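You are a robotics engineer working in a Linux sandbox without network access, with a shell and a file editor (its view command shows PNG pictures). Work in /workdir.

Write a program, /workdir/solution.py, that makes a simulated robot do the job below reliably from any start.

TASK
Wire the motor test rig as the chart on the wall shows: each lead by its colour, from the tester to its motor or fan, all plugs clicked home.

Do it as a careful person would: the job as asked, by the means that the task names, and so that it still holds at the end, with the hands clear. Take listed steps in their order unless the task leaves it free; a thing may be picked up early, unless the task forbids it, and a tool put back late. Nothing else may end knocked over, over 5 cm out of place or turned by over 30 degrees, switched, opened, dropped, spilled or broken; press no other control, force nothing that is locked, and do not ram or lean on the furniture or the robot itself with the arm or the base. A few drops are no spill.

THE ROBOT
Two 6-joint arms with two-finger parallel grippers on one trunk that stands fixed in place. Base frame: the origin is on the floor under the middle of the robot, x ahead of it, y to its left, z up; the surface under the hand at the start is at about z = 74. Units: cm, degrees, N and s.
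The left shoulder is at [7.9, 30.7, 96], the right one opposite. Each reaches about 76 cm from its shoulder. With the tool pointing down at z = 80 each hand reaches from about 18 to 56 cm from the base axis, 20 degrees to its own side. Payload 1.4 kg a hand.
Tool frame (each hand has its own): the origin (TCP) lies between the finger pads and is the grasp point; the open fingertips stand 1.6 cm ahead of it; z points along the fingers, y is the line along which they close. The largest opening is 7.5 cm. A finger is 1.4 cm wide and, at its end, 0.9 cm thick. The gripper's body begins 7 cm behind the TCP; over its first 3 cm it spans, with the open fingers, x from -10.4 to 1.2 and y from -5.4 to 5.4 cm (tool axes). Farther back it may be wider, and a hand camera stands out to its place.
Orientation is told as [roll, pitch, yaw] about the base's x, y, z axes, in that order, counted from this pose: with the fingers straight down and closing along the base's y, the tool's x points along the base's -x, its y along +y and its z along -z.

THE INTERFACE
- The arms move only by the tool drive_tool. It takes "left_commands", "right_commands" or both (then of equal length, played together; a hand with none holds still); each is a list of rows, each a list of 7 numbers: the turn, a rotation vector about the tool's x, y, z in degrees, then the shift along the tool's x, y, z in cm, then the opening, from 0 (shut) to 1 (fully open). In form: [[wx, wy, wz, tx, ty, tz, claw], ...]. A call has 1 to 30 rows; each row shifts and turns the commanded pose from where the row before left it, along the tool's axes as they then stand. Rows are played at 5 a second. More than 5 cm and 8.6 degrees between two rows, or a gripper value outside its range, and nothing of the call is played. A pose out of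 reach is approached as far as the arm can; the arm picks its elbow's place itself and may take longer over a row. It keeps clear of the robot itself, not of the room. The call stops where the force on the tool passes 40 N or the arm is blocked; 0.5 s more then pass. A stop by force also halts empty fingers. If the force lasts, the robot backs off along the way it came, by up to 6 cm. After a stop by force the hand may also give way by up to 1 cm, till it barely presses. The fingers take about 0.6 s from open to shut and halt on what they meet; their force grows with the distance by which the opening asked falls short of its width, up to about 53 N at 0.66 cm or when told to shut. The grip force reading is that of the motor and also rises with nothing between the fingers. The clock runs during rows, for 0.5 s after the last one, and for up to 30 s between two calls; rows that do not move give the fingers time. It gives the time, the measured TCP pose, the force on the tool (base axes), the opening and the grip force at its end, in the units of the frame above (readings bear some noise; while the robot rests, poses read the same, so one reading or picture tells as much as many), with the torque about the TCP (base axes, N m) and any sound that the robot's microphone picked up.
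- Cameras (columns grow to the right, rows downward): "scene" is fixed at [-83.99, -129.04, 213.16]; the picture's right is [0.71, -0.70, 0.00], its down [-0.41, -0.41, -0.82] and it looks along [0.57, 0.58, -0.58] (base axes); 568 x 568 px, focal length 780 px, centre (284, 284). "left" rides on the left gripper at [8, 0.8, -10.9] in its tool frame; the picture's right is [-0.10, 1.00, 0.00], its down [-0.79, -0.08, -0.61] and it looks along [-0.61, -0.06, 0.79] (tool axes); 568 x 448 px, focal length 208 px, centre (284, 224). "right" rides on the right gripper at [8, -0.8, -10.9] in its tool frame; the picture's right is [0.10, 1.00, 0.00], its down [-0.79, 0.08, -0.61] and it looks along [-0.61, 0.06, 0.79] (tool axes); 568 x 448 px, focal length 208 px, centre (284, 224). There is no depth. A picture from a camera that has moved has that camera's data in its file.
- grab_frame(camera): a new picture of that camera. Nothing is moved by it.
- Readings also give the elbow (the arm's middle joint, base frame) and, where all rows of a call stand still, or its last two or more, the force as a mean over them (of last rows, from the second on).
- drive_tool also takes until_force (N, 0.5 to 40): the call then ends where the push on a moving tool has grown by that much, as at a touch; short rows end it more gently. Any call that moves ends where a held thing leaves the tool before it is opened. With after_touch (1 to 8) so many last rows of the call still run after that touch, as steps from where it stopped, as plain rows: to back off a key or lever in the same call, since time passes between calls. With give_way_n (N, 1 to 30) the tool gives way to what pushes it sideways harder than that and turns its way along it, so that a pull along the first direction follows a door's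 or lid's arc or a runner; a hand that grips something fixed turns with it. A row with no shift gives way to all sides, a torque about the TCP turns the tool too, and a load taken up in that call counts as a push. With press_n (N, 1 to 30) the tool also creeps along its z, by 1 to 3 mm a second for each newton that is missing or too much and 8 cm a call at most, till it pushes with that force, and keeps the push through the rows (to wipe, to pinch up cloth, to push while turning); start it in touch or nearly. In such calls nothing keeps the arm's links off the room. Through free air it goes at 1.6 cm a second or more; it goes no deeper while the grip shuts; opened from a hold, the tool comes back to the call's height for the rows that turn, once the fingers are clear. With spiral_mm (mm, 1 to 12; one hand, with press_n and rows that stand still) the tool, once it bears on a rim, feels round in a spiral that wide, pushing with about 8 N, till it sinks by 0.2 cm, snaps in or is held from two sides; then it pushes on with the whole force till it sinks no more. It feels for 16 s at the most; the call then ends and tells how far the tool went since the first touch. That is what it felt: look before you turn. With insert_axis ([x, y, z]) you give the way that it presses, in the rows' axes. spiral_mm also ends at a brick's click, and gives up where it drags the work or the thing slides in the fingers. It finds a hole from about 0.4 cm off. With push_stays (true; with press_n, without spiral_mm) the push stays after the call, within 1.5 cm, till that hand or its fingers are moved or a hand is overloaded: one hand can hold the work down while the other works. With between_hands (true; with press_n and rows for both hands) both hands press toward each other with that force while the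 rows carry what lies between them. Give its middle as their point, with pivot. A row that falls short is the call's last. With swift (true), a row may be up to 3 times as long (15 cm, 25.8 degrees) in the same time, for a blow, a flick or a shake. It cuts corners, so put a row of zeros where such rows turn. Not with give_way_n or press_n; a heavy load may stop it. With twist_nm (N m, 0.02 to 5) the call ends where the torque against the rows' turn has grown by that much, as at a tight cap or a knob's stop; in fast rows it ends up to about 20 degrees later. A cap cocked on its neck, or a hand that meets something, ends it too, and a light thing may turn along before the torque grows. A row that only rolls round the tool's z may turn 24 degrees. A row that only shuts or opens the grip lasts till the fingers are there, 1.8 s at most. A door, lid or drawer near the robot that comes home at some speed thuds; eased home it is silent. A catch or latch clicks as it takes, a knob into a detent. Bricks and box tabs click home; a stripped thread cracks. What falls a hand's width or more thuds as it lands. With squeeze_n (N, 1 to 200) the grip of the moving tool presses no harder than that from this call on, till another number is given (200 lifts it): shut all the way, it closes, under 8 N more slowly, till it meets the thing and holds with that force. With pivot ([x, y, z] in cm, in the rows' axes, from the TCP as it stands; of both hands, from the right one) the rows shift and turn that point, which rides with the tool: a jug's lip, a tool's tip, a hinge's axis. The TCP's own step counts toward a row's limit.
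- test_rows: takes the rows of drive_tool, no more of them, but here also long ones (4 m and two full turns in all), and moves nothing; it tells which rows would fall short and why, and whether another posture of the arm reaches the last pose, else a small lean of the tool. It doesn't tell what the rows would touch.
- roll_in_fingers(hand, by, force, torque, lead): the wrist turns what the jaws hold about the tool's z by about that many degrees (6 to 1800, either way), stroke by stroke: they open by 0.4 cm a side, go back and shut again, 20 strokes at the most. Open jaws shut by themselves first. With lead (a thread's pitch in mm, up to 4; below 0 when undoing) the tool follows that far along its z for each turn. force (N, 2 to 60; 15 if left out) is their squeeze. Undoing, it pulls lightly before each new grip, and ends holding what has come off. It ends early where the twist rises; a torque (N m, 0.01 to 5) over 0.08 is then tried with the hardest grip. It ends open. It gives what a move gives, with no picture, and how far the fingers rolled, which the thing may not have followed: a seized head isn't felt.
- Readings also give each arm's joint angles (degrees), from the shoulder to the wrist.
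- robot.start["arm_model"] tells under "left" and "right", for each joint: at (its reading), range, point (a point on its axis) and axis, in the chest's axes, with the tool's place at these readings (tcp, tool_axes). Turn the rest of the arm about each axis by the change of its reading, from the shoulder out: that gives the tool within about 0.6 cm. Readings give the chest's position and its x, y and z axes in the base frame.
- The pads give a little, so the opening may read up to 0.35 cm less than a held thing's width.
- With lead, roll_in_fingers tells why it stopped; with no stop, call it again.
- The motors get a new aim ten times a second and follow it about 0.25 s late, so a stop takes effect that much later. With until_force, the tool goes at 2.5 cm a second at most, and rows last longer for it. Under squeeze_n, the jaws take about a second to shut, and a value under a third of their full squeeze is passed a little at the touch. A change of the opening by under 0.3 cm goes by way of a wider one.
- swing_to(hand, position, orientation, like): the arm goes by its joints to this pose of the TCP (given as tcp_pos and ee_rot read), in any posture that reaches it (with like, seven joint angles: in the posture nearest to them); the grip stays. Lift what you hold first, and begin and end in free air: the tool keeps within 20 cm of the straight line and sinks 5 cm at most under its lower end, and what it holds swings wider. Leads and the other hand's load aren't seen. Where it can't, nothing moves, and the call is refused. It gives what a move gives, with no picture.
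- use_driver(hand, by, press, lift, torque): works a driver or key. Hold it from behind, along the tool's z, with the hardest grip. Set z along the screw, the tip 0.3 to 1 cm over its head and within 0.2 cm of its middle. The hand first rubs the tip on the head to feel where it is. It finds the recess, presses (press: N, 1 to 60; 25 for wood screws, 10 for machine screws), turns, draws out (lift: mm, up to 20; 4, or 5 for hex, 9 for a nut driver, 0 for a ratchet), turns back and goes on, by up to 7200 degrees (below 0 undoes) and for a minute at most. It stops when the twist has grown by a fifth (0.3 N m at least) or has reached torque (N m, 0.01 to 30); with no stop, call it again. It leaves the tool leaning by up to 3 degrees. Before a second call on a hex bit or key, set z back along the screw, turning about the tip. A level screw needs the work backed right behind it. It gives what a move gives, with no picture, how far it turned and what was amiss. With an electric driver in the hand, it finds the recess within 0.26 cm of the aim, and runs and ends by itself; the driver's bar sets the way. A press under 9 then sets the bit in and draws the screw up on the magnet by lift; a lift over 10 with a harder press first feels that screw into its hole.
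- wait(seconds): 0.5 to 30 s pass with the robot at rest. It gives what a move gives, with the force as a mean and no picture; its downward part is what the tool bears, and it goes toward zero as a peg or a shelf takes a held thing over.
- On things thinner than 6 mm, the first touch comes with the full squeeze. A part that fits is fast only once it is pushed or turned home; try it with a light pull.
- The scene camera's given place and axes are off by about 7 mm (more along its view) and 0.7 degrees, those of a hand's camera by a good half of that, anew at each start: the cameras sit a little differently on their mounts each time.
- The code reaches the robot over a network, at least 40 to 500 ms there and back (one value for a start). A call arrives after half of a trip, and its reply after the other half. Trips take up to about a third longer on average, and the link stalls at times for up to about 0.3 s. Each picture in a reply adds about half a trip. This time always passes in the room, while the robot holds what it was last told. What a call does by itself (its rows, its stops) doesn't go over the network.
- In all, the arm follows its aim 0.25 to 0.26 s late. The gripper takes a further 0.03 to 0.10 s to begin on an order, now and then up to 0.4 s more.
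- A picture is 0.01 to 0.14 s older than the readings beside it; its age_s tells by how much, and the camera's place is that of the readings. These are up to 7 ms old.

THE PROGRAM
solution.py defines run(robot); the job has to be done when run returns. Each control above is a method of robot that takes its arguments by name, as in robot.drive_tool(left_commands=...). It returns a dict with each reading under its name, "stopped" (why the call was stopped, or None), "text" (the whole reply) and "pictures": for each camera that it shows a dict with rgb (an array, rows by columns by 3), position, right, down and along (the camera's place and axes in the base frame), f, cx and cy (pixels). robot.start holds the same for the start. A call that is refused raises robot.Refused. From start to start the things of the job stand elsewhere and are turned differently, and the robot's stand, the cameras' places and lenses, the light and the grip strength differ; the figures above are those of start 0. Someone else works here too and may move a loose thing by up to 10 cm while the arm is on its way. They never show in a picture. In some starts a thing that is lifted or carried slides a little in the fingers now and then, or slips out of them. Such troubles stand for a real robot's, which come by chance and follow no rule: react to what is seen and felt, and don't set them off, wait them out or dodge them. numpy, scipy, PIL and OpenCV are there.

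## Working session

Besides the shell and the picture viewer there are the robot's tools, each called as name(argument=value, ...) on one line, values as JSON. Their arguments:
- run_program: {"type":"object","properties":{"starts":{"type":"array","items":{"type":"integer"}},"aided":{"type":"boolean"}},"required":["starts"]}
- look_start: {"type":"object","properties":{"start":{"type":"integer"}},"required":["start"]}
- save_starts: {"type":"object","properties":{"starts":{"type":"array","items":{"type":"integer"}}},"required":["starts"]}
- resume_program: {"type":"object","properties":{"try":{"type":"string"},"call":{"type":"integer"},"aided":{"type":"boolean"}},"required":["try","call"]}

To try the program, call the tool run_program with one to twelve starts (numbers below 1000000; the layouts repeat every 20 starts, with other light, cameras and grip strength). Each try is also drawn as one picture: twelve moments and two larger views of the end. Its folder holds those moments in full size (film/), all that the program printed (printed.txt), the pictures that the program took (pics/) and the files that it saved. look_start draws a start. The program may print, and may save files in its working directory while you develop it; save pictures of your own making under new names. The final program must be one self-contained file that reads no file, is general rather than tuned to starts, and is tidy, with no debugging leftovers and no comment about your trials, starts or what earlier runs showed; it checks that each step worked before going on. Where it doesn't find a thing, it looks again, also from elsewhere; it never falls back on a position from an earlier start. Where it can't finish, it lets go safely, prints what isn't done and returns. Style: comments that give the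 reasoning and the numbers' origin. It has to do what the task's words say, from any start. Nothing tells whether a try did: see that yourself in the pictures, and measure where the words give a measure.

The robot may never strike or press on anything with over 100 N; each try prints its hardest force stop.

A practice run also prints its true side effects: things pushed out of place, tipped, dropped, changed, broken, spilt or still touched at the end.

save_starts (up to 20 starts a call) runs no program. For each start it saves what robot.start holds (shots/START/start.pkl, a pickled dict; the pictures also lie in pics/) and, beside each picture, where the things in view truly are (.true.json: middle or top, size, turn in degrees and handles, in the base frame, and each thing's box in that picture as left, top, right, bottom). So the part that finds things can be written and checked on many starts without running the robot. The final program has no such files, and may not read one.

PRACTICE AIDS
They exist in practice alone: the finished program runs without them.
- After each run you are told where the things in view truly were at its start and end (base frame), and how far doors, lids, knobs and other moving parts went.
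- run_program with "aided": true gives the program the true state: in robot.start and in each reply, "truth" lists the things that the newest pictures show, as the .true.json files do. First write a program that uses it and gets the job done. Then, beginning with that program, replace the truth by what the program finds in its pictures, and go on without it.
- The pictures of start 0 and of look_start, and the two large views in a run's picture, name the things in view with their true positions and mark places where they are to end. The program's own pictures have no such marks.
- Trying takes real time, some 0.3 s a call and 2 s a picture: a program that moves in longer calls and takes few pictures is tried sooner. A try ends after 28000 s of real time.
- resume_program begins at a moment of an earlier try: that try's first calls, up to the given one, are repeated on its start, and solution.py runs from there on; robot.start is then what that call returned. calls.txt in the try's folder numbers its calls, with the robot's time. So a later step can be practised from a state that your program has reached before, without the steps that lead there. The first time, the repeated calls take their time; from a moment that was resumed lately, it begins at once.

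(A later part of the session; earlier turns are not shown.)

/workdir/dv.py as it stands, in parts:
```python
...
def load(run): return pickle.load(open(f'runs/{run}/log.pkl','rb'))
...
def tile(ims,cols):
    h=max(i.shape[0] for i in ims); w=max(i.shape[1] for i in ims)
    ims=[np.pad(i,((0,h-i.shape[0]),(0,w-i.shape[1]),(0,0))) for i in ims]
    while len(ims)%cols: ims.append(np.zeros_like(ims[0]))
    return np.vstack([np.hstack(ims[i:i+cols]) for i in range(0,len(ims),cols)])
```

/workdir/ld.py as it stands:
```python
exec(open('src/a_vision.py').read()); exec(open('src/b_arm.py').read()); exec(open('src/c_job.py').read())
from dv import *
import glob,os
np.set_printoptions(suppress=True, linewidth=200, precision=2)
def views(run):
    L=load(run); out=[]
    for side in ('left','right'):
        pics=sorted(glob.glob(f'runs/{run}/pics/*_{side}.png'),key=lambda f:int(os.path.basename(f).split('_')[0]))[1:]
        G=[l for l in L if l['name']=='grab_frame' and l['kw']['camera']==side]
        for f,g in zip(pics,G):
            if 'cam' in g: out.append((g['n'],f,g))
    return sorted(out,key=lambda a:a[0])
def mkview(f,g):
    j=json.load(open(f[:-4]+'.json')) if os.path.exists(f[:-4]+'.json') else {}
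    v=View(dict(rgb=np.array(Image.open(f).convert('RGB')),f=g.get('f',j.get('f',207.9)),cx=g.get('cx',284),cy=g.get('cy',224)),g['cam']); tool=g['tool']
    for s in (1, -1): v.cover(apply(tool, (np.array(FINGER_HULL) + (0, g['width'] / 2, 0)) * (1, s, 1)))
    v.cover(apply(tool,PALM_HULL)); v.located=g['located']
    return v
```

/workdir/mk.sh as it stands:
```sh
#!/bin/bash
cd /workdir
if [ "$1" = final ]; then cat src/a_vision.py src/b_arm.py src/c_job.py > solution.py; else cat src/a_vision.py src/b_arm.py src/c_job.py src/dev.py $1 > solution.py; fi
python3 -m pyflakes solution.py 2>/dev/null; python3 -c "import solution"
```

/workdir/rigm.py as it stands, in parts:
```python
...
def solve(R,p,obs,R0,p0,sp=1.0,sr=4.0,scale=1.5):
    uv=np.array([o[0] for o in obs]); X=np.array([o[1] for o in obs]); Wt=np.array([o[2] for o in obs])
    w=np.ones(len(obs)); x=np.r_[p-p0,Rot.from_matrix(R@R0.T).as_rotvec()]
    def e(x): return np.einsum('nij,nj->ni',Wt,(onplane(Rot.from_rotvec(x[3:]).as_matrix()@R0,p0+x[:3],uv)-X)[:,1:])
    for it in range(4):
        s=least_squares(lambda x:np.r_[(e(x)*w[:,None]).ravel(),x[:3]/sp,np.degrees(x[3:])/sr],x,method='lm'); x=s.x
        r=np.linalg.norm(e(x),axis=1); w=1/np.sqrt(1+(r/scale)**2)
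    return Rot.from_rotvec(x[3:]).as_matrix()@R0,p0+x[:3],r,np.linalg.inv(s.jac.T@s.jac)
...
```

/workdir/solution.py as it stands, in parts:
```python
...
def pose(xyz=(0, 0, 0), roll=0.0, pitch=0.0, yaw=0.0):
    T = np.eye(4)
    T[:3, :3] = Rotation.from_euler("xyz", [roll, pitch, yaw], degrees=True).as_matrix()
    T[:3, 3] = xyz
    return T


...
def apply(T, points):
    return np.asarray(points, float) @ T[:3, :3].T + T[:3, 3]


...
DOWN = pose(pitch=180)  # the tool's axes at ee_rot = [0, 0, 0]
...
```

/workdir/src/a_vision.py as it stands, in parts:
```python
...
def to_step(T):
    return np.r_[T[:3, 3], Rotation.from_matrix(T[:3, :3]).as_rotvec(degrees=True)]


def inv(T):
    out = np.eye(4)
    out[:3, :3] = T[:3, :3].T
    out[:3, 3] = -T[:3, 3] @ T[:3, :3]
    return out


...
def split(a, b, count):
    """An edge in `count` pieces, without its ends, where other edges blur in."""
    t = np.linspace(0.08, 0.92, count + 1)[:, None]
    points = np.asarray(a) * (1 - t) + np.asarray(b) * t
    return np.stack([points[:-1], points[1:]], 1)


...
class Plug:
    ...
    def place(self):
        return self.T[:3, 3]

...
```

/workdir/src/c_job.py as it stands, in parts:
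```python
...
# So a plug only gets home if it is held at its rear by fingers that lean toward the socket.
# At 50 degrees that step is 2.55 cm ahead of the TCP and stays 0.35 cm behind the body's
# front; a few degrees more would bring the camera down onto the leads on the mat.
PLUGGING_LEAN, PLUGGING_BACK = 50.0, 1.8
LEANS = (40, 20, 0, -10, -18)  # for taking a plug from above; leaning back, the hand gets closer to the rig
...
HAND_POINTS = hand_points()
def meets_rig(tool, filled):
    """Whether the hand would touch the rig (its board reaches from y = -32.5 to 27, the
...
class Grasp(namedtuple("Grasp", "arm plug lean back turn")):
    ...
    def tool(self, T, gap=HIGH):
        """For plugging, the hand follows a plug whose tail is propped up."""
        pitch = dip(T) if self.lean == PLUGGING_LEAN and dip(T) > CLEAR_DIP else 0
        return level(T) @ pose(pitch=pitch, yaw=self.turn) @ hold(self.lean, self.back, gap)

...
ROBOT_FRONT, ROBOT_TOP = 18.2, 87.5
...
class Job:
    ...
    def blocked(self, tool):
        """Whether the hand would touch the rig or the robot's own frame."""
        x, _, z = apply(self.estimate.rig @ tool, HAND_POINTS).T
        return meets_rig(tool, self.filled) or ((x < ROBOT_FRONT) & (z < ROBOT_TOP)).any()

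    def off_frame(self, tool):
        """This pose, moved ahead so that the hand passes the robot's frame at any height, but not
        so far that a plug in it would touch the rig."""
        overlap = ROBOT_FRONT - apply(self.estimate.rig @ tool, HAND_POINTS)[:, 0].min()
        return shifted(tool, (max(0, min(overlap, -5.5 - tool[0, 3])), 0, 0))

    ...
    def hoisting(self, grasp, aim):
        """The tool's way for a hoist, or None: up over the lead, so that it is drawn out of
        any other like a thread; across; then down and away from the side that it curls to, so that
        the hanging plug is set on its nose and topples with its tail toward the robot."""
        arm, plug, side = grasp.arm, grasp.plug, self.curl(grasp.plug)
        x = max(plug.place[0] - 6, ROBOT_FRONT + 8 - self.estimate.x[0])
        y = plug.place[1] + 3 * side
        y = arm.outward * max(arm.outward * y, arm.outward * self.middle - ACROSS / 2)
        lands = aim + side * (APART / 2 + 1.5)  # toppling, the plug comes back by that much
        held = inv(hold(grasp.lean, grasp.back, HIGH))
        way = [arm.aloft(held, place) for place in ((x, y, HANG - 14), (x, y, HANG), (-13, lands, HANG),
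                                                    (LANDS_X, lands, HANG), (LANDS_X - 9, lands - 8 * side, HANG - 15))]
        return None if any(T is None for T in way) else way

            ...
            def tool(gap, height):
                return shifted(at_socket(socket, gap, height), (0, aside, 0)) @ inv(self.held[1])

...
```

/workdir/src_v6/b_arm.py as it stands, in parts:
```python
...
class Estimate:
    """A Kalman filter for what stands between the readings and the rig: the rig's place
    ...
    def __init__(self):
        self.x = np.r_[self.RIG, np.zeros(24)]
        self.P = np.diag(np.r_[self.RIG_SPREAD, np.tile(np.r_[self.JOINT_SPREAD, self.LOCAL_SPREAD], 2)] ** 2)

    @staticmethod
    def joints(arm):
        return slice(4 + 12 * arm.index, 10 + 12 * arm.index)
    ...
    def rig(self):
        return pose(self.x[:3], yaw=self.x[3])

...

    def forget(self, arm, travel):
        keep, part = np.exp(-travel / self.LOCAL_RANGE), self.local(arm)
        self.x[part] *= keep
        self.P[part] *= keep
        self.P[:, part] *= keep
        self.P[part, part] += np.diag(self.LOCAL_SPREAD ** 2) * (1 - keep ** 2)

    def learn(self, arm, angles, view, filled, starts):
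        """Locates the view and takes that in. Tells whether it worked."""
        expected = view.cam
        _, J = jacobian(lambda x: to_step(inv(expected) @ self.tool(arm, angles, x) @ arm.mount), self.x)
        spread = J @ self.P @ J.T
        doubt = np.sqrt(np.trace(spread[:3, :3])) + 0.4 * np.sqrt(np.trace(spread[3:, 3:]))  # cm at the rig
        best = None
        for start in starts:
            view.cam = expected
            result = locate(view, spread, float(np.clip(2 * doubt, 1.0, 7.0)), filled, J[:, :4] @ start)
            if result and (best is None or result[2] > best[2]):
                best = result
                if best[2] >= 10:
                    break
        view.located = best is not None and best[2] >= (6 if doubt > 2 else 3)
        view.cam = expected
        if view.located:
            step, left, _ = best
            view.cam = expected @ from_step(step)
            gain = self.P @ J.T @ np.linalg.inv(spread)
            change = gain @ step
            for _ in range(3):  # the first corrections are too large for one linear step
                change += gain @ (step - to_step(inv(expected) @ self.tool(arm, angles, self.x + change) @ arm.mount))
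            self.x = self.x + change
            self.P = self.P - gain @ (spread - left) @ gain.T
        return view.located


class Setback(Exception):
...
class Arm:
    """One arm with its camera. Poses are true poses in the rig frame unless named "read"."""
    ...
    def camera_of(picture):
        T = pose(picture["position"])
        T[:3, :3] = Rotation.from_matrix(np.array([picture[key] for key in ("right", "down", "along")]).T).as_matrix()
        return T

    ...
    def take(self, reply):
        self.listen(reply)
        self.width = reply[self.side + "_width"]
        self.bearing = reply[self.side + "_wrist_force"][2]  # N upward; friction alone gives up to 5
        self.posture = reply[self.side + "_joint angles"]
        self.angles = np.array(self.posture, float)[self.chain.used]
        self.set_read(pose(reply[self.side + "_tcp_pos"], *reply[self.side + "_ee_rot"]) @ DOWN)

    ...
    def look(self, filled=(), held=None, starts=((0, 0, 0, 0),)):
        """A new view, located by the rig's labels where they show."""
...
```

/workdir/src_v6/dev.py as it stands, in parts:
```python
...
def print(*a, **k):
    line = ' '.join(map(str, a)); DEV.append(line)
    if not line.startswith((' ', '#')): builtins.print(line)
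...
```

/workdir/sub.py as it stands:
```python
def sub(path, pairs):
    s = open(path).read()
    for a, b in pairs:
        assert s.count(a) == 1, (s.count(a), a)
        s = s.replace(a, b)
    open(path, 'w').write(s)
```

```bash
cd /workdir; cat sv.py; cat ps.py; python3 ps.py 021 | tail -30
```

```text
# usage: sv.py run crop scale n1 n2 ... : show looks, upright
import sys
exec(open('ld.py').read())
run,crop,sc=sys.argv[1:4]; ns=list(map(int,sys.argv[4:])); sc=float(sc)
V={n:(f,g) for n,f,g in views(run)}
ims=[]
for n in ns:
    f,g=V[n]; im=np.array(Image.open(f).convert('RGB'))
    if crop!='-':
        x0,y0,x1,y1=map(int,crop.split(',')); im=im[y0:y1,x0:x1]
    im=up(im[::-1,::-1],sc); cv2.putText(im,str(n),(3,14),0,0.5,(255,255,0),1); ims.append(im)
save(tile(ims,max(1,1600//ims[0].shape[1])))
import sys,re,glob,os,numpy as np
np.set_printoptions(suppress=True,precision=2,linewidth=200)
S={("tester","X"):7.41,("tester","Y"):3.7,("tester","Z"):0,("tester","E"):-3.7,("tester","FAN"):-7.41,("load","X"):22.24,("load","Y"):14.78,("load","Z"):-14.76,("load","E"):-21.31,("load","FAN"):-27.87}
rows=[]
for r in sys.argv[1:]:
  for d in sorted(glob.glob(f'runs/{r}_start*')):
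    p=d+'/dev.txt' if os.path.exists(d+'/dev.txt') else d+'/printed.txt'
    for l in open(p):
        m=re.search(r"#(\d+) t\d+ plug_in <(\w+) (\w+).*> \('(\w+)', '(\w+)'\)",l)
        if m: arm,col,sock=m[2],m[3],(m[4],m[5]); k=0
        m=re.search(r"check_hold -> held \[(.*?)\] \[(.*?)\] plug \[(.*?)\] \[(.*?)\]",l)
        if m: held,hr,pl,pr=[np.array(x.split(),float) for x in m.groups()]
        m=re.search(r"#(\d+) press -> (\w+) tip \[(.*?)\]",l)
        if m:
            tip=np.array(m[3].split(),float)
            y0=pl[1]+1.9*np.radians(pr[2])-S[sock]; z0=pl[2]-1.9*np.radians(pr[1])
            rows.append((d[5:],m[1],arm[0],sock,k,m[2]=='True',y0,z0,tip[0],tip[1]-S[sock],tip[2],held[1],hr[2],col)); k+=1
for arm in 'lr':
  for sock in S:
    R=[r for r in rows if r[2]==arm and r[3]==sock]
    if not R: continue
    ok=[r for r in R if r[5]]
    print(arm,sock,'first ok %d/%d'%(sum(r[5] for r in R if r[4]==0),sum(r[4]==0 for r in R)),'seated y',np.array([r[9] for r in ok]),'fails y0/y1',[(round(float(r[6]),2),round(float(r[9]),2),round(float(r[8]),1)) for r in R if not r[5]])
for arm in 'lr':
    ok=[r for r in rows if r[2]==arm and r[5]]
    print(arm,'y0',np.mean([r[6] for r in ok]).round(2),np.std([r[6] for r in ok]).round(2),'y1',np.mean([r[9] for r in ok]).round(2),np.std([r[9] for r in ok]).round(2),'z1',np.mean([r[10] for r in ok]).round(2),'held y',np.mean([r[11] for r in ok]).round(2),'yaw',np.mean([r[12] for r in ok]).round(2))
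l ('tester', 'X') first ok 11/11 seated y [ 0.08  0.03  0.05 -0.04  0.08  0.02 -0.01 -0.06 -0.23  0.01 -0.03] fails y0/y1 []
l ('tester', 'Y') first ok 12/12 seated y [-0.18 -0.02 -0.21  0.07  0.04 -0.07  0.04  0.03 -0.02 -0.2  -0.01  0.03] fails y0/y1 []
l ('tester', 'E') first ok 8/8 seated y [-0.06  0.   -0.11 -0.03 -0.17 -0.08  0.06 -0.03] fails y0/y1 []
l ('tester', 'FAN') first ok 1/1 seated y [0.01] fails y0/y1 []
l ('load', 'X') first ok 12/12 seated y [-0.01  0.   -0.06 -0.03 -0.17  0.03 -0.12 -0.16 -0.13 -0.19 -0.06 -0.09] fails y0/y1 []
l ('load', 'Y') first ok 12/12 seated y [-0.05 -0.02 -0.07 -0.02 -0.05 -0.26 -0.02 -0.01 -0.2  -0.24  0.02 -0.23] fails y0/y1 []
r ('tester', 'X') first ok 1/1 seated y [0.1] fails y0/y1 []
r ('tester', 'Z') first ok 12/13 seated y [-0.06  0.13  0.2   0.01  0.06  0.17  0.13  0.05  0.24  0.03  0.18  0.16] fails y0/y1 [(-0.0, -0.03, 0.6), (0.04, -0.04, 0.6), (0.29, 0.1, 0.6), (-0.21, -0.37, 0.6)]
r ('tester', 'E') first ok 4/4 seated y [0.14 0.   0.12 0.22] fails y0/y1 []
r ('tester', 'FAN') first ok 11/11 seated y [ 0.08  0.05  0.11  0.15  0.1  -0.07  0.18  0.23  0.16  0.22  0.18] fails y0/y1 []
r ('load', 'X') first ok 0/1 seated y [] fails y0/y1 [(-0.01, 0.19, 0.9), (0.07, 0.23, 0.9), (0.35, 0.26, 0.9), (-0.06, -0.35, 0.6)]
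r ('load', 'Z') first ok 12/12 seated y [ 0.03  0.2   0.15  0.21  0.06  0.02 -0.03  0.14  0.22  0.08  0.23  0.11] fails y0/y1 []
r ('load', 'E') first ok 11/14 seated y [ 0.08 -0.08  0.02  0.12 -0.02 -0.02 -0.05  0.12 -0.08 -0.13  0.08  0.06] fails y0/y1 [(0.13, -0.16, -0.1), (0.05, -0.08, 0.6), (0.03, 0.11, 0.4), (0.31, 0.32, 0.3), (-0.24, -0.1, 0.3), (0.04, 0.03, 1.0), (0.12, 0.15, 0.9), (0.43, 0.22, 0.9), (-0.27, -0.22, 0.6)]
r ('load', 'FAN') first ok 12/13 seated y [-0.08  0.03 -0.03 -0.17 -0.14  0.12  0.19  0.19 -0.06 -0.1   0.09  0.  ] fails y0/y1 [(0.01, 0.08, 0.8), (-0.06, -0.02, 0.6), (0.26, 0.17, 0.5), (-0.41, -0.42, 0.5)]
l y0 -0.05 0.06 y1 -0.06 0.09 z1 0.04 held y -0.01 yaw 0.02
r y0 0.04 0.06 y1 0.08 0.1 z1 0.04 held y 0.02 yaw -0.05
```

```bash
cd /workdir; python3 sv.py 021_start108 184,60,384,260 2.6 210 215 219 233 247 261
```

```text
(no output)
```

View /workdir/view/a.png

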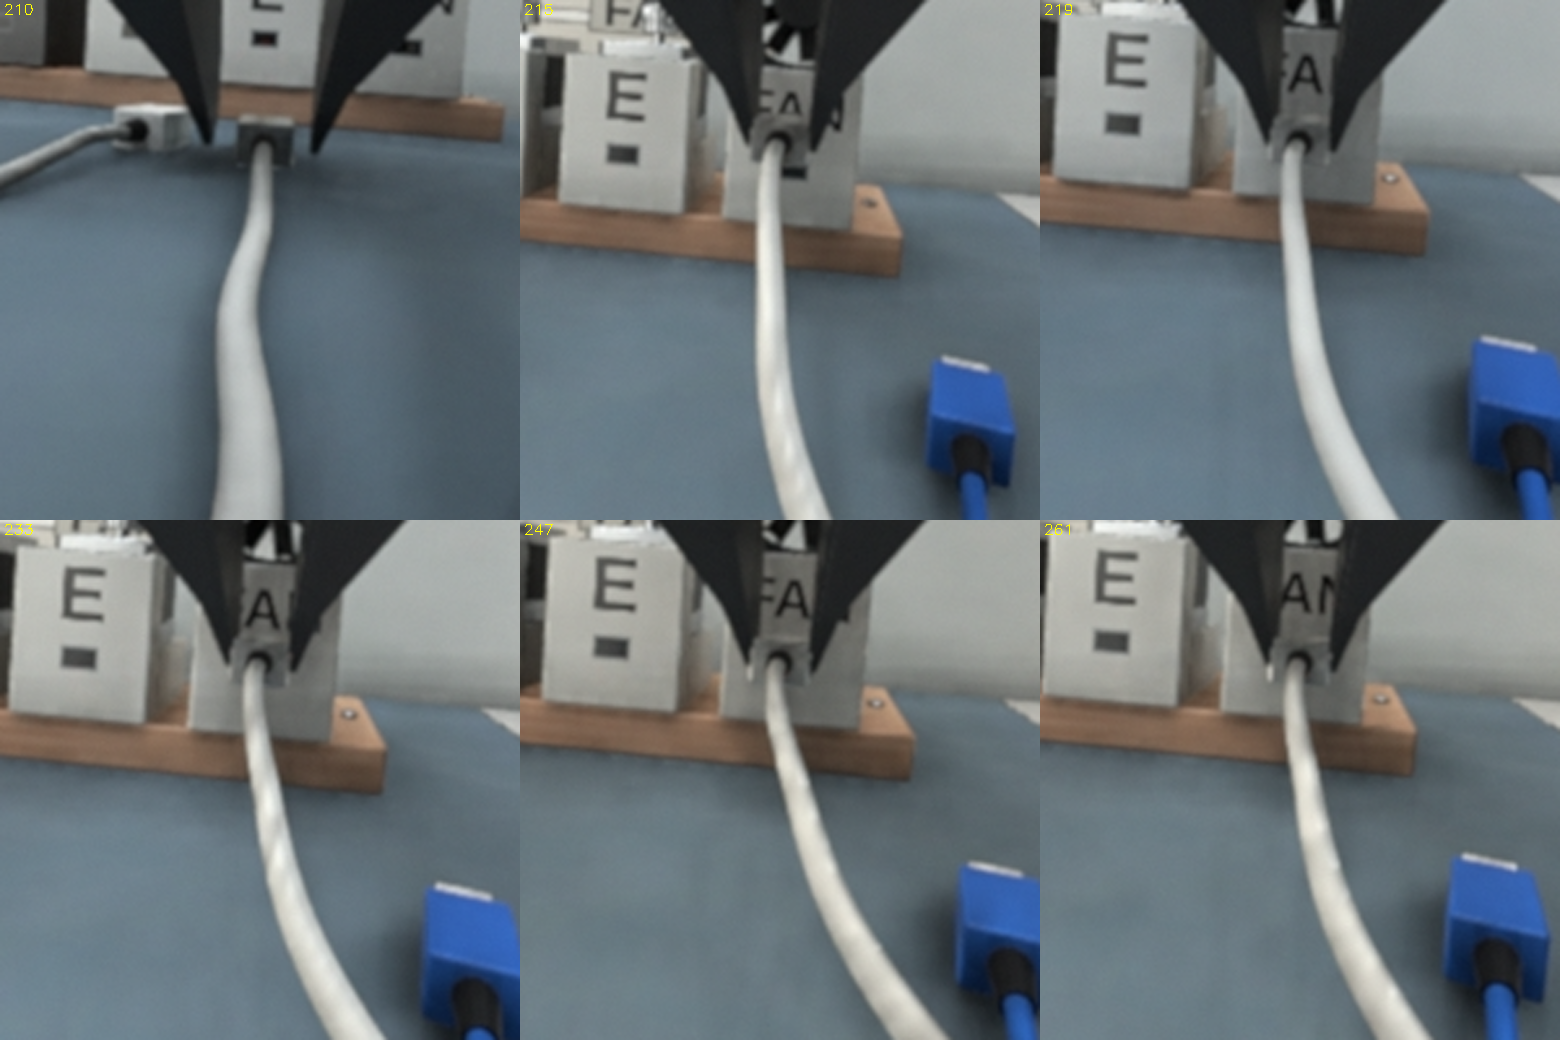

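```bash
cd /workdir; cat > px.py <<'E'
import sys,re,glob,os,numpy as np
np.set_printoptions(suppress=True,precision=2,linewidth=200)
RX={0:50.9,1:50.9,2:50.9,4:50.9,8:50.9,9:50.9,11:50.9,14:50.9,16:50.9,18:50.9,13:40.9,17:40.9}
rows=[]
for r in sys.argv[1:]:
  for d in sorted(glob.glob(f'runs/{r}_start*')):
    s=int(d.split('start')[1]); rx=RX.get(s%20,45.9)
    p=d+'/dev.txt' if os.path.exists(d+'/dev.txt') else d+'/printed.txt'
    cur=None
    for l in open(p):
        m=re.search(r"^#(\d+) t\d+ (\w+) <(\w+) (\w+)",l)
        if m: cur=dict(run=d[5:],n=m[1],act=m[2],arm=m[3][0],col=m[4],f=[],res=[]); rows.append(cur)
        m=re.search(r"follow \w+ \[(.*?)\] \[(.*?)\] s([\d.]+).*rel \[(.*?)\] ?(?:TRUE \[(.*?)\])?",l)
        if m and cur:
            e=np.array(m[1].split(),float); h=float(m[2].split()[2]); t=np.array(m[5].split(','),float) if m[5] else None
            cur['f'].append((e[0]-(t[0]-rx) if t is not None else e[0],h))
        m=re.search(r"pick -> held \[(.*?)\]",l)
        if m and cur: cur['held']=float(m[1].split()[0])
        m=re.search(r"press -> (\w+) tip \[(.*?)\]",l)
        if m and cur: cur['res'].append((m[1][0],float(m[2].split()[0])))
P=[c for c in rows if c['act']=='plug_in' and c['res']]
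for c in P:
    if c['res'][0][0]=='F': print(c['run'],c['n'],c['arm'],c['col'],'held',c['held'],np.array([f[0] for f in c['f']]),int(c['f'][-1][1]),c['res'])
print(len(P))
for col in ('red','green','blue','yellow','white'):
    Q=[c for c in P if c['col']==col and abs(c['f'][-1][1])<25]
    print(col,len(Q),'last',np.percentile([c['f'][-1][0] for c in Q],[5,25,50,75,95]),'last-first',np.percentile([c['f'][-1][0]-c['f'][0][0] for c in Q],[5,25,50,75,95]),'held',np.percentile([c['held'] for c in Q],[5,50,95]),'tip',np.percentile([c['res'][-1][1] for c in Q if c['res'][-1][0]=='T'],[5,50,95]))
E
python3 px.py 019 020; python3 px.py 021
```

```text
019_start3 150 l white held 0.08 [-0.21 -0.12  0.09  0.05] -16 [('F', 0.23), ('T', 0.81)]
019_start4 410 l green held 0.04 [ 0.29  0.25  0.25 -0.06] 53 [('F', 0.22), ('T', 0.79)]
019_start4 479 l red held -0.07 [ 0.01  0.06 -0.14 -0.03] 36 [('F', 0.04), ('T', 0.79)]
019_start6 141 r blue held -0.14 [-0.03 -0.04  0.11  0.02  0.15  0.02] -8 [('F', 0.74), ('T', 0.77)]
019_start6 316 r yellow held 0.15 [-0.18 -0.19  0.12 -0.04] 35 [('F', -0.18), ('F', -0.21), ('T', 0.61)]
019_start6 386 l green held 0.03 [0.61 0.26 0.51 0.28] 29 [('F', 0.09), ('F', 0.12), ('F', 0.15), ('T', 0.89)]
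020_start20 250 r yellow held 0.11 [0.78 0.5  0.25] 31 [('F', -0.06), ('T', 0.66)]
020_start20 368 l red held 0.06 [ 0.15  0.22  0.21 -0.05] -4 [('F', 0.41), ('T', 0.78)]
020_start20 485 r white held 0.06 [-0.82 -0.18 -0.19] -61 [('F', 0.86), ('F', 0.84), ('F', 0.68), ('F', 0.72)]
020_start35 374 l red held -0.01 [ 0.06  0.06 -0.03 -0.24] 40 [('F', 0.04), ('T', 0.69)]
020_start37 273 r yellow held 0.01 [-0.49  0.06 -0.32 -0.07  0.01] -4 [('F', 0.74), ('T', 1.01)]
181
red 16 last [-0.06 -0.01  0.09  0.12  0.27] last-first [-0.43 -0.25 -0.15 -0.05  0.03] held [-0.18 -0.01  0.14] tip [0.73 0.82 0.91]
green 15 last [-0.17 -0.02  0.05  0.1   0.21] last-first [-0.62 -0.28 -0.17 -0.04  0.09] held [-0.11 -0.03  0.15] tip [0.63 0.77 0.89]
blue 17 last [-0.14 -0.07 -0.01  0.08  0.28] last-first [-0.02  0.07  0.13  0.18  0.28] held [-0.11  0.    0.13] tip [0.78 0.86 0.99]
yellow 15 last [-0.24 -0.14  0.01  0.19  0.34] last-first [-0.32 -0.04  0.2   0.38  0.55] held [-0.1  -0.02  0.1 ] tip [0.74 0.87 0.95]
white 23 last [-0.33 -0.03  0.03  0.14  0.2 ] last-first [0.26 0.34 0.43 0.73 0.97] held [-0.12 -0.01  0.13] tip [0.75 0.87 0.96]
021_start100 400 r red held -0.08 [-11.86 -11.68 -11.89 -11.84] 69 [('F', 0.93), ('F', 0.93), ('F', 0.93), ('F', 0.63)]
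021_start108 202 r white held -0.12 [-10.45  -9.57  -9.44  -9.13] 8 [('F', 0.78), ('F', 0.55), ('F', 0.45), ('F', 0.51)]
021_start108 600 r blue held -0.02 [-17.38 -17.4  -17.44 -17.37] -82 [('F', 0.56), ('F', 0.64), ('F', 0.59), ('F', 0.57)]
021_start114 269 r yellow held -0.17 [-10.05 -10.02  -9.86 -10.  ] 48 [('F', -0.11), ('T', 0.59)]
021_start115 230 r yellow held -0.16 [-8.46 -9.15 -8.38 -8.33] 6 [('F', 0.57), ('F', 0.36), ('F', 0.28), ('F', 0.35)]
021_start115 312 r yellow held 0.13 [-7.6  -8.07 -7.63 -7.72] -36 [('F', 1.02), ('F', 0.94), ('F', 0.95), ('F', 0.6)]
125
red 9 last [-10.22 -10.09  -8.92  -4.94  -4.08] last-first [-0.34 -0.2  -0.14 -0.11 -0.04] held [-0.14 -0.02  0.08] tip [0.77 0.87 0.96]
green 9 last [-11.84  -8.76  -7.26  -6.76  -3.7 ] last-first [-0.51 -0.3  -0.05  0.01  0.1 ] held [-0.07  0.01  0.07] tip [0.63 0.72 0.79]
blue 9 last [-11.52  -8.88  -8.64  -8.39  -5.77] last-first [-0.02  0.05  0.08  0.3   0.44] held [-0.08  0.04  0.15] tip [0.8  0.86 1.03]
yellow 13 last [-12.7   -9.38  -8.33  -5.38  -3.86] last-first [-0.05  0.12  0.31  0.47  0.65] held [-0.13  0.    0.11] tip [0.63 0.78 0.95]
white 17 last [-10.46  -8.62  -7.52  -5.32  -3.9 ] last-first [0.29 0.49 0.55 0.81 1.34] held [-0.1  -0.03  0.06] tip [0.8  0.89 0.98]
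```

```bash
cd /workdir; cat > cx.py <<'E'
import sys,pickle,glob,numpy as np
from solution import *
print=builtins.print
RX={0:50.9,1:50.9,2:50.9,4:50.9,8:50.9,9:50.9,11:50.9,14:50.9,16:50.9,18:50.9,13:40.9,17:40.9}
for d in sorted(glob.glob('runs/021_*')+glob.glob('runs/020_*')):
    s=int(d.split('start')[1]); rx=RX.get(s%20,45.9)
    L=pickle.load(open(d+'/log.pkl','rb')); last={}; out={'left':[],'right':[]}
    for e in L:
        for side in out:
            if side+'_tcp_pos' in e['r']: last[side]=pose(e['r'][side+'_tcp_pos'],*e['r'][side+'_ee_rot'])@DOWN
        if e.get('located') and e['tool'][2,3]<8 and e['tool'][0,2]>0.5:
            p=np.array([9.2,0,-12.1]); t=apply(e['tool'],p); x=e['x']
            true=np.array([rx+t[0],78.05+t[2]]); est=apply(pose(x[:3],yaw=x[3]),t)[[0,2]]; rd=apply(last[e['side']],p)[[0,2]]
            out[e['side']].append(np.r_[est-true,rd-true])
    print(d[5:],*[f"{side[0]} est x {np.percentile(np.array(o)[:,0],[2,98])} z {np.median(np.array(o)[:,1]):.1f} read x {np.percentile(np.array(o)[:,2],[2,98])} z {np.median(np.array(o)[:,3]):.1f} |" for side,o in out.items()])
E
python3 cx.py
```

```text
020_start20 l est x [-0.24  0.36] z 0.3 read x [-0.25  0.33] z 0.4 | r est x [-1.18 -0.01] z 0.3 read x [-0.48  0.42] z 0.3 |
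020_start25 l est x [-1.56 -0.  ] z 0.2 read x [-0.47  0.11] z 0.4 | r est x [-0.43  0.56] z 0.1 read x [-0.18  0.65] z 0.2 |
020_start29 l est x [-0.13  0.27] z 0.3 read x [-0.02  0.2 ] z 0.3 | r est x [0.22 0.66] z 0.2 read x [0.13 0.57] z 0.2 |
020_start31 l est x [0.54 2.15] z 0.2 read x [0.57 1.94] z 0.0 | r est x [-0.38  1.14] z 0.2 read x [-0.24  0.37] z 0.4 |
020_start32 l est x [-0.9  -0.14] z 0.4 read x [-0.49  0.  ] z 0.8 | r est x [-0.91 -0.34] z 0.3 read x [-0.81  0.21] z 0.5 |
020_start33 l est x [-0.95 -0.82] z 0.3 read x [-0.95 -0.2 ] z 0.6 | r est x [-0.97 -0.69] z 0.3 read x [-0.88  0.21] z 0.5 |
020_start34 l est x [0.2  0.47] z 0.3 read x [-0.02  0.52] z 0.3 | r est x [0.29 0.54] z 0.2 read x [-0.1   0.48] z 0.4 |
020_start35 l est x [0.08 0.53] z 0.2 read x [-0.28  0.3 ] z 0.5 | r est x [0.1  0.23] z 0.1 read x [-0.23  0.37] z 0.2 |
020_start36 l est x [-0.25  0.49] z 0.1 read x [-0.24  0.67] z 0.2 | r est x [-0.69 -0.15] z 0.1 read x [-0.41  0.32] z 0.5 |
020_start37 l est x [0.52 2.43] z 0.2 read x [0.62 1.66] z -0.1 | r est x [-0.29  0.89] z 0.3 read x [-0.7  0.7] z 0.3 |
020_start38 l est x [-0.    0.68] z 0.3 read x [0.02 0.53] z 0.3 | r est x [-0.35  0.24] z 0.3 read x [-0.31  0.43] z 0.5 |
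020_start39 l est x [-1.2   0.38] z 0.2 read x [-0.28  0.18] z 0.5 | r est x [-0.69  0.19] z 0.2 read x [-0.12  0.47] z 0.3 |
021_start100 l est x [-0.88  0.03] z 0.3 read x [-0.18  0.52] z 0.3 | r est x [-1.54 -0.05] z 0.3 read x [-1.11  0.32] z 0.4 |
021_start101 l est x [1.29 1.72] z -0.1 read x [0.45 1.14] z 0.1 | r est x [1.04 1.36] z -0.1 read x [0.13 0.82] z 0.0 |
021_start105 l est x [-1.49  0.1 ] z 0.2 read x [-0.62  0.09] z 0.5 | r est x [-0.25  0.57] z 0.1 read x [-0.34  0.75] z 0.2 |
021_start108 l est x [-1.32  0.97] z 0.6 read x [0.17 0.6 ] z 0.2 | r est x [-2.89 -0.76] z 0.6 read x [-1.12  0.28] z 0.8 |
021_start109 l est x [-0.41  0.3 ] z 0.2 read x [-0.06  0.24] z 0.3 | r est x [0.23 0.79] z 0.1 read x [0.09 0.64] z 0.2 |
021_start113 l est x [-1.08 -1.03] z 0.3 read x [-0.97 -0.39] z 0.7 | r est x [-1.05 -0.9 ] z 0.3 read x [-0.97  0.2 ] z 0.5 |
021_start114 l est x [0.17 0.5 ] z 0.2 read x [0.   0.56] z 0.4 | r est x [0.31 0.55] z 0.2 read x [-0.37  0.54] z 0.4 |
021_start115 l est x [-0.02  0.61] z 0.1 read x [-0.29  0.39] z 0.3 | r est x [0.19 0.38] z 0.1 read x [-0.07  0.61] z 0.1 |
021_start116 l est x [-0.29  0.42] z 0.2 read x [-0.29  0.57] z 0.3 | r est x [-0.76 -0.23] z 0.2 read x [-0.51  0.21] z 0.4 |
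021_start117 l est x [0.51 2.55] z 0.1 read x [0.63 1.67] z -0.1 | r est x [-0.37  0.98] z 0.1 read x [-1.2   0.64] z 0.4 |
021_start118 l est x [0.   0.72] z 0.3 read x [0.12 0.58] z 0.3 | r est x [-0.38  0.17] z 0.2 read x [-0.34  0.4 ] z 0.4 |
021_start119 l est x [-1.12  0.2 ] z 0.2 read x [-0.46  0.17] z 0.4 | r est x [-0.52  0.48] z 0.2 read x [-0.08  0.48] z 0.4 |
```

```bash
cd /workdir; cat ld.py; ls runs/021_start117/pics | head -5; cat runs/021_start117/pics/$(ls runs/021_start117/pics | grep json | head -1) | head -c 600
```

```text
exec(open('src/a_vision.py').read()); exec(open('src/b_arm.py').read()); exec(open('src/c_job.py').read())
from dv import *
import glob,os
np.set_printoptions(suppress=True, linewidth=200, precision=2)
def views(run):
    L=load(run); out=[]
    for side in ('left','right'):
        pics=sorted(glob.glob(f'runs/{run}/pics/*_{side}.png'),key=lambda f:int(os.path.basename(f).split('_')[0]))[1:]
        G=[l for l in L if l['name']=='grab_frame' and l['kw']['camera']==side]
        for f,g in zip(pics,G):
            if 'cam' in g: out.append((g['n'],f,g))
    return sorted(out,key=lambda a:a[0])
def mkview(f,g):
    j=json.load(open(f[:-4]+'.json')) if os.path.exists(f[:-4]+'.json') else {}
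    v=View(dict(rgb=np.array(Image.open(f).convert('RGB')),f=g.get('f',j.get('f',207.9)),cx=g.get('cx',284),cy=g.get('cy',224)),g['cam']); tool=g['tool']
    for s in (1, -1): v.cover(apply(tool, (np.array(FINGER_HULL) + (0, g['width'] / 2, 0)) * (1, s, 1)))
    v.cover(apply(tool,PALM_HULL)); v.located=g['located']
    return v
000_left.json
000_left.png
000_right.json
000_right.png
000_scene.json
{"position": [22.37, 14.76, 110.81], "right": [0.1, 0.9949, 0.0085], "down": [0.7869, -0.0844, 0.6114], "along": [0.609, -0.0545, -0.7913], "f": 207.9, "cx": 284.0, "cy": 224.0, "age_s": 0.107}
```

```bash
cd /workdir; cat > rp.py <<'E'
import sys,pickle,json
exec(open('ld.py').read())
run,yaw=sys.argv[1],float(sys.argv[2])
RX={0:50.9,1:50.9,2:50.9,4:50.9,8:50.9,9:50.9,11:50.9,14:50.9,16:50.9,18:50.9,13:40.9,17:40.9}
s=int(run.split('start')[1]); rx=RX.get(s%20,45.9)
Estimate.RIG_SPREAD=(6,6,.3,yaw)
class R: start=pickle.load(open(f'shots/{s%20}/start.pkl','rb'))
est=Estimate(); arms={side:Arm(R,side,est) for side in ('left','right')}
L=load(run); ang={}
out={'left':[],'right':[]}; corr=[]; nl=0
for k,(n,f,g) in enumerate(views(run)):
    a=arms[g['side']]; j=json.load(open(f[:-4]+'.json')); j['rgb']=np.array(Image.open(f).convert('RGB'))
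    prev=[e for e in L if e['n']<n and a.side+'_joint angles' in e['r']][-1]; a.take(prev['r'])
    a.given_mount=inv(a.read)@a.camera_of(j) if not a.calibrated else a.given_mount; a.calibrated=True
    a.mount=g['mount']; a.picture=lambda:j
    v=a.look(g['filled'],g['held'],starts=[(dx,0,0,y) for y in (0,-5,5) for dx in (0,-4,4)] if k==0 else ((0,0,0,0),))
    nl+=v.located
    if v.located and k>8: corr.append(np.linalg.norm(to_step(inv(a.tool)@a.correction@a.tool)[:3]))
    if v.located and a.tool[2,3]<8 and a.tool[0,2]>.5:
        t=apply(a.tool,(9.2,0,-12.1)); out[a.side].append(apply(est.rig,t)[0]-rx-t[0])
print(run,yaw,est.x[:4],'located',nl,'corr',np.percentile(corr,[50,90,100]).round(3),*[np.percentile(o,[2,98]) for o in out.values()],est.x[4:10],est.x[16:22])
E
for r in 117 108 101 113; do python3 rp.py 021_start$r 8 & python3 rp.py 021_start$r 0.7; wait; done
```

```text
021_start117 0.7 [41.75 -0.13 78.04 -2.3 ] located 121 corr [0.12 0.33 1.03] [0.45 2.23] [-0.19  0.98] [ 2.48 -0.76  0.67 -5.42  0.1  -3.54] [-2.61  0.56 -0.5   2.29 -0.89 -4.21]
021_start117 8.0 [41.73 -0.18 78.05 -2.4 ] located 121 corr [0.13 0.32 0.81] [0.51 2.52] [-0.31  0.98] [ 2.54 -0.75  0.62 -5.4   0.09 -3.57] [-2.65  0.45 -0.34  2.25 -0.89 -4.17]
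021_start108 8.0 [ 49.54 -11.01  78.61  -3.21] located 197 corr [0.15 0.34 0.75] [-1.31  0.97] [-2.87 -0.76] [ 2.46 -1.19  0.72 -1.72 -1.2   0.11] [-3.11 -0.49  0.63  6.82 -0.27  2.56]
021_start108 0.7 [ 49.53 -10.99  78.6   -3.18] located 197 corr [0.15 0.33 0.74] [-1.34  0.93] [-2.86 -0.8 ] [ 2.46 -1.21  0.77 -1.73 -1.19  0.14] [-3.09 -0.47  0.63  6.8  -0.27  2.55]
021_start101 0.7 [52.26  0.54 78.06 -0.64] located 132 corr [0.17 0.31 0.72] [1.34 1.76] [1.09 1.4 ] [ 1.01 -0.31  0.55 -4.23  0.32  1.24] [-1.58  0.12 -0.32 -0.49 -1.21 -1.7 ]
021_start101 8.0 [52.26  0.53 78.06 -0.65] located 132 corr [0.17 0.31 0.72] [1.34 1.77] [1.08 1.41] [ 1.01 -0.3   0.54 -4.23  0.32  1.23] [-1.58  0.12 -0.32 -0.49 -1.2  -1.7 ]
021_start113 8.0 [39.88 -8.72 78.34 -0.01] located 196 corr [0.18 0.39 0.63] [-1.03 -0.99] [-1.  -0.9] [-0.64  0.25  0.29  2.88 -0.29  1.82] [-0.55 -0.29  0.49  2.98 -0.75 -0.72]
021_start113 0.7 [39.88 -8.73 78.33 -0.03] located 196 corr [0.18 0.38 0.64] [-1.03 -0.98] [-1.02 -0.82] [-0.64  0.27  0.27  2.88 -0.31  1.79] [-0.56 -0.3   0.5   2.98 -0.75 -0.71]
```

```bash
cd /workdir; cat > cx.py <<'E'
import sys,pickle,glob,numpy as np
from solution import *
print=builtins.print
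RX={0:50.9,1:50.9,2:50.9,4:50.9,8:50.9,9:50.9,11:50.9,14:50.9,16:50.9,18:50.9,13:40.9,17:40.9}
for d in sorted(glob.glob('runs/021_*')+glob.glob('runs/020_*')):
    s=int(d.split('start')[1]); rx=RX.get(s%20,45.9)
    L=pickle.load(open(d+'/log.pkl','rb')); last={}; out={'left':[],'right':[]}; A=[]
    for e in L:
        for side in out:
            if side+'_tcp_pos' in e['r']: last[side]=pose(e['r'][side+'_tcp_pos'],*e['r'][side+'_ee_rot'])@DOWN
        if e.get('located'):
            out[e['side']].append(last[e['side']][0,3]-e['tool'][0,3]-rx); A.append((e['tool'][1,3],out[e['side']][-1]))
    A=np.array(A)
    def fit(A):
        M=np.c_[np.ones(len(A)),A[:,0]]; c=np.linalg.solve(M.T@M+np.diag([0,400]),M.T@A[:,1]); return np.array([c[0]-30*c[1],c[0],c[0]+30*c[1]])
    print(d[5:],*[f"{side[0]} {np.percentile(o,[2,50,98])}" for side,o in out.items()],'fit5',fit(A[:6]),'all',fit(A))
E
python3 cx.py
```

```text
020_start20 l [-0.06  0.16  0.41] r [-0.34  0.26  0.54] fit5 [0.51 0.3  0.08] all [0.33 0.18 0.03]
020_start25 l [-0.41 -0.02  0.29] r [-0.08  0.37  0.61] fit5 [0.55 0.28 0.01] all [ 0.34  0.15 -0.03]
020_start29 l [-0.03  0.1   0.29] r [0.09 0.37 0.67] fit5 [0.45 0.43 0.41] all [0.45 0.23 0.01]
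020_start31 l [0.12 0.48 1.67] r [-0.37  0.15  0.61] fit5 [0.21 0.22 0.23] all [0.36 0.41 0.45]
020_start32 l [-0.6  -0.21  0.05] r [-0.71  0.12  0.54] fit5 [ 0.18  0.05 -0.08] all [ 0.14 -0.08 -0.29]
020_start33 l [-0.72  0.01  0.14] r [-0.71  0.25  0.45] fit5 [0.36 0.21 0.06] all [ 0.31  0.04 -0.24]
020_start34 l [-0.07  0.13  0.36] r [-0.34  0.24  0.56] fit5 [0.37 0.3  0.23] all [0.3 0.2 0.1]
020_start35 l [-0.03  0.19  0.3 ] r [-0.13  0.24  0.52] fit5 [0.28 0.28 0.28] all [0.31 0.2  0.1 ]
020_start36 l [-0.06  0.21  0.44] r [-0.63  0.1   0.56] fit5 [0.06 0.21 0.35] all [0.27 0.16 0.06]
020_start37 l [-0.02  0.46  1.19] r [-0.46  0.21  0.53] fit5 [0.38 0.36 0.35] all [0.43 0.39 0.35]
020_start38 l [-0.03  0.12  0.39] r [-0.25  0.13  0.6 ] fit5 [0.16 0.16 0.15] all [0.28 0.2  0.12]
020_start39 l [-0.38  0.08  0.2 ] r [-0.4   0.06  0.52] fit5 [-0.06  0.02  0.1 ] all [ 0.16  0.06 -0.04]
021_start100 l [-0.01  0.2   0.31] r [-0.82  0.07  0.5 ] fit5 [ 0.63  0.2  -0.24] all [ 0.36  0.08 -0.2 ]
021_start101 l [0.02 0.45 1.08] r [0.3  0.59 0.75] fit5 [0.83 0.56 0.3 ] all [0.74 0.53 0.31]
021_start105 l [-0.49 -0.04  0.23] r [-0.13  0.43  0.6 ] fit5 [0.41 0.34 0.27] all [ 0.33  0.11 -0.12]
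021_start108 l [0.2  0.38 0.61] r [-0.84 -0.02  0.69] fit5 [0.05 0.07 0.08] all [0.11 0.12 0.14]
021_start109 l [-0.04  0.14  0.36] r [0.05 0.44 0.65] fit5 [0.54 0.47 0.4 ] all [0.49 0.26 0.04]
021_start113 l [-0.74 -0.07  0.17] r [-0.84  0.01  0.46] fit5 [ 0.1   0.01 -0.09] all [ 0.07 -0.12 -0.31]
021_start114 l [-0.08  0.13  0.37] r [-0.17  0.29  0.63] fit5 [0.41 0.29 0.17] all [0.39 0.21 0.03]
021_start115 l [-0.09  0.18  0.33] r [0.01 0.41 0.62] fit5 [0.39 0.22 0.05] all [0.44 0.27 0.1 ]
021_start116 l [-0.05  0.21  0.48] r [-0.52  0.07  0.57] fit5 [0.06 0.21 0.37] all [0.18 0.12 0.06]
021_start117 l [-0.05  0.41  1.21] r [-0.73  0.06  0.47] fit5 [0.32 0.33 0.33] all [0.37 0.34 0.31]
021_start118 l [-0.04  0.21  0.54] r [-0.3   0.23  0.56] fit5 [0.15 0.17 0.19] all [0.32 0.21 0.1 ]
021_start119 l [-0.35  0.02  0.21] r [-0.18  0.19  0.6 ] fit5 [0.21 0.14 0.07] all [ 0.22  0.09 -0.05]
```

```bash
cd /workdir; cat > e3.py <<'E'
from sub import sub
sub('src/b_arm.py', [
("""        self.P = np.diag(np.r_[self.RIG_SPREAD, np.tile(np.r_[self.JOINT_SPREAD, self.LOCAL_SPREAD], 2)] ** 2)
""", """        self.P = np.diag(np.r_[self.RIG_SPREAD, np.tile(np.r_[self.JOINT_SPREAD, self.LOCAL_SPREAD], 2)] ** 2)
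        # Normal equations for the base frame's x along the rig's front: its offset and slope.
        self.front = np.array([[1e-3, 0, 1e-3 * self.RIG[0]], [0, 400, 0]])
"""),
("""    def forget(self, arm, travel):""", """    def ahead(self, points):
        \"\"\"The base frame's x of these points. The filter can trade the rig's place against the
        joints' errors by 2 cm; the TCP's reading is good to millimetres, so this goes by that.\"\"\"
        offset, slope = np.linalg.solve(self.front[:, :2], self.front[:, 2])
        return points[..., 0] + offset + slope * points[..., 1]

    def forget(self, arm, travel):"""),
("""            self.P = self.P - gain @ (spread - left) @ gain.T
""", """            self.P = self.P - gain @ (spread - left) @ gain.T
            x, y, _ = self.tool(arm, angles)[:3, 3]
            self.front += np.outer((1, y), (1, y, arm.read[0, 3] - x))
"""),
])
sub('src/c_job.py', [
("""        x, _, z = apply(self.estimate.rig @ tool, HAND_POINTS).T
        return meets_rig(tool, self.filled) or ((x < ROBOT_FRONT) & (z < ROBOT_TOP)).any()
""", """        hand = apply(tool, HAND_POINTS)
        low = hand[hand[:, 2] + self.estimate.rig[2, 3] < ROBOT_TOP]
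        return meets_rig(tool, self.filled) or (self.estimate.ahead(low) < ROBOT_FRONT).any()
"""),
("""        overlap = ROBOT_FRONT - apply(self.estimate.rig @ tool, HAND_POINTS)[:, 0].min()
""", """        overlap = ROBOT_FRONT - self.estimate.ahead(apply(tool, HAND_POINTS)).min()
"""),
("""        x = max(plug.place[0] - 6, ROBOT_FRONT + 8 - self.estimate.x[0])
""", """        x = plug.place[0] + max(-6, ROBOT_FRONT + 7.5 - self.estimate.ahead(plug.place))
"""),
("PLUGGING_LEAN, PLUGGING_BACK = 50.0, 1.8", "PLUGGING_LEAN, PLUGGING_BACK = 50.0, 1.85"),
("stays 0.35 cm behind the body's", "stays 0.4 cm behind the body's"),
])
E
python3 e3.py; ./mk.sh; ./lf.sh 021_start113 130 | sed -n 1,200p | grep -vE "^PLAN" | cut -c1-150; ./lf.sh 021_start119 130 | grep -B8 -A6 slipped
```

```text
  #18 hoist <right white [-5 6 -3] [0 -1 10] l 40> -36
  #48 hoist <right red [-6 -12 -3] [-2 -1 19] l 20> 8
  #83 shift <right blue [-17 -24 -3] [0 -0 -32] l -18> -24
  #107 shift <left red [-9 7 -3] [-0 0 42] l 20> 7
  #129 plug_in <right blue [-4 -20 -3] [1 -1 -34] l 50> ('tester', 'Z') OK
  #162 plug_in <right blue [-8 -22 -3] [2 0 -62] l 50> ('load', 'Z') OK
  #194 plug_in <right white [-3 -32 -3] [-1 -0 -15] l 50> ('load', 'FAN') OK
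  #224 shift <right white [-5 -36 -3] [-0 -1 -12] l 20> -28
  #247 plug_in <right white [-3 -33 -3] [-0 -0 -1] l 50> ('tester', 'FAN') OK
  #275 hoist <left green [-11 25 -3] [1 2 -19] l 0> 31
  #304 plug_in <right yellow [-4 15 -3] [-1 -1 4] l 50> ('tester', 'E') OK
  #333 plug_in <right yellow [-6 15 -3] [1 0 41] l 50> ('load', 'E') OK
  #362 plug_in <right red [-5 6 -3 ] [-2 -0 44 ] l 50> ('tester', 'X') !! the fingers rest on something
  #379 tug <left red [-9 3 -3] [0 0 42] l 10> [-2 -2 -0 ]
  #392 shift <left red [-8 4 -3] [-2 2 37] l 20> 4
  #411 shift <left red [-10 4 -3] [8 5 -57 ] l 20> 4
  #430 shift <left red [-5 5 -3] [-1 -0 -7] l 40> 7
  #453 plug_in <left red [-3 7 -3 ] [-2 -1 25] l 50> ('load', 'X') OK
  #480 shift <left red [-12 6 -3] [-0 -0 -72] l 20> 7
  #500 tug <left red [-8 10 -3] [0 0 -75] l 30> [-1 6 0 ]
  #512 shift <right red [-10 10 -3] [10 6 -106 ] l 20 turn 180> 7 !! the fingers didn't close on the plug alone
  #526 shift <right red [-10 11 -3] [9 7 -108] l 40 turn 180> 7
  #546 tug <left red [-8 13 -3] [0 0 -83] l 30> [-0 6 0 ]
  #558 shift <right red [-9 14 -3] [87 3 -113] l 20 turn 180> 7 !! the plug isn't as it was
  #564 tug <left red [-7 19 -3] [0 0 -74] l 30> [-1 6 0 ] !! the cable isn't where it was
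  #571 shift <right red [-9 14 -4 ] [9 1 -114] l 40 turn 180> 7
  #592 shift <right red [-10 8 -4] [2 7 -97] l 20 turn 180> 7 !! the fingers didn't close on the plug alone
  #605 shift <left red [-16 9 -3 ] [2 8 -133] l -18 turn 180> 7
  #622 tug <left red [-8 16 -3] [0 0 -72] l 30> [-2 6 0 ]
  #634 shift <right red [-9 14 -4] [6 9 -114] l 40 turn 180> 7
  #654 plug_in <left red [-8 8 -3] [6 8 -91] l 50> ('tester', 'X') OK
  #678 plug_in <left green [-3 28 -3] [-0 -1 13] l 50> ('load', 'Y') OK
  #704 plug_in <left green [-4 32 -3] [-1 -0 37 ] l 50> ('tester', 'Y') OK
  #726 inspect
  #145 hoist <right blue [-13 -12 -3] [-2 -0 39] l 40> -15
PLAN ('blue', None) caught awkward 0s
  #177 plug_in <right blue [-10 -17 -3] [-0 -0 -16] l 50> ('load', 'Z') OK
PLAN ('blue', None) caught awkward 0s
  #209 plug_in <right blue [-4 -10 -3] [-3 -1 -4 ] l 50> ('tester', 'Z') OK
PLAN ('white', None) caught gy yg awkward 0s
  #243 plug_in <right white [-9 -27 -3] [-1 1 -14] l 50> ('tester', 'FAN') OK
PLAN ('white', None) caught gy yg awkward 0s
  #277 plug_in <right white [-8 -30 -3] [1 -2 -62] l 50> ('load', 'FAN') { #287 heard: thud | stopped in row 8 (right hand): the held thing left the tool; the commanded pose is now the measured one} !! the plug slipped out
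PLAN ('white', None) caught gy yg awkward 0s
  #298 plug_in <right white [-2 -25 -3] [-0 -2 -37] l 50> ('load', 'FAN') OK
PLAN ('green', 21) caught gy yg awkward 0s
  #325 hoist <left green [-14 18 -3] [-2 -1 -9 ] l 0> 21
PLAN ('yellow', None) caught rg_ awkward 0s
  #351 shift <left yellow [-12 6 -3] [-3 -1 -31] l 20> -1
```

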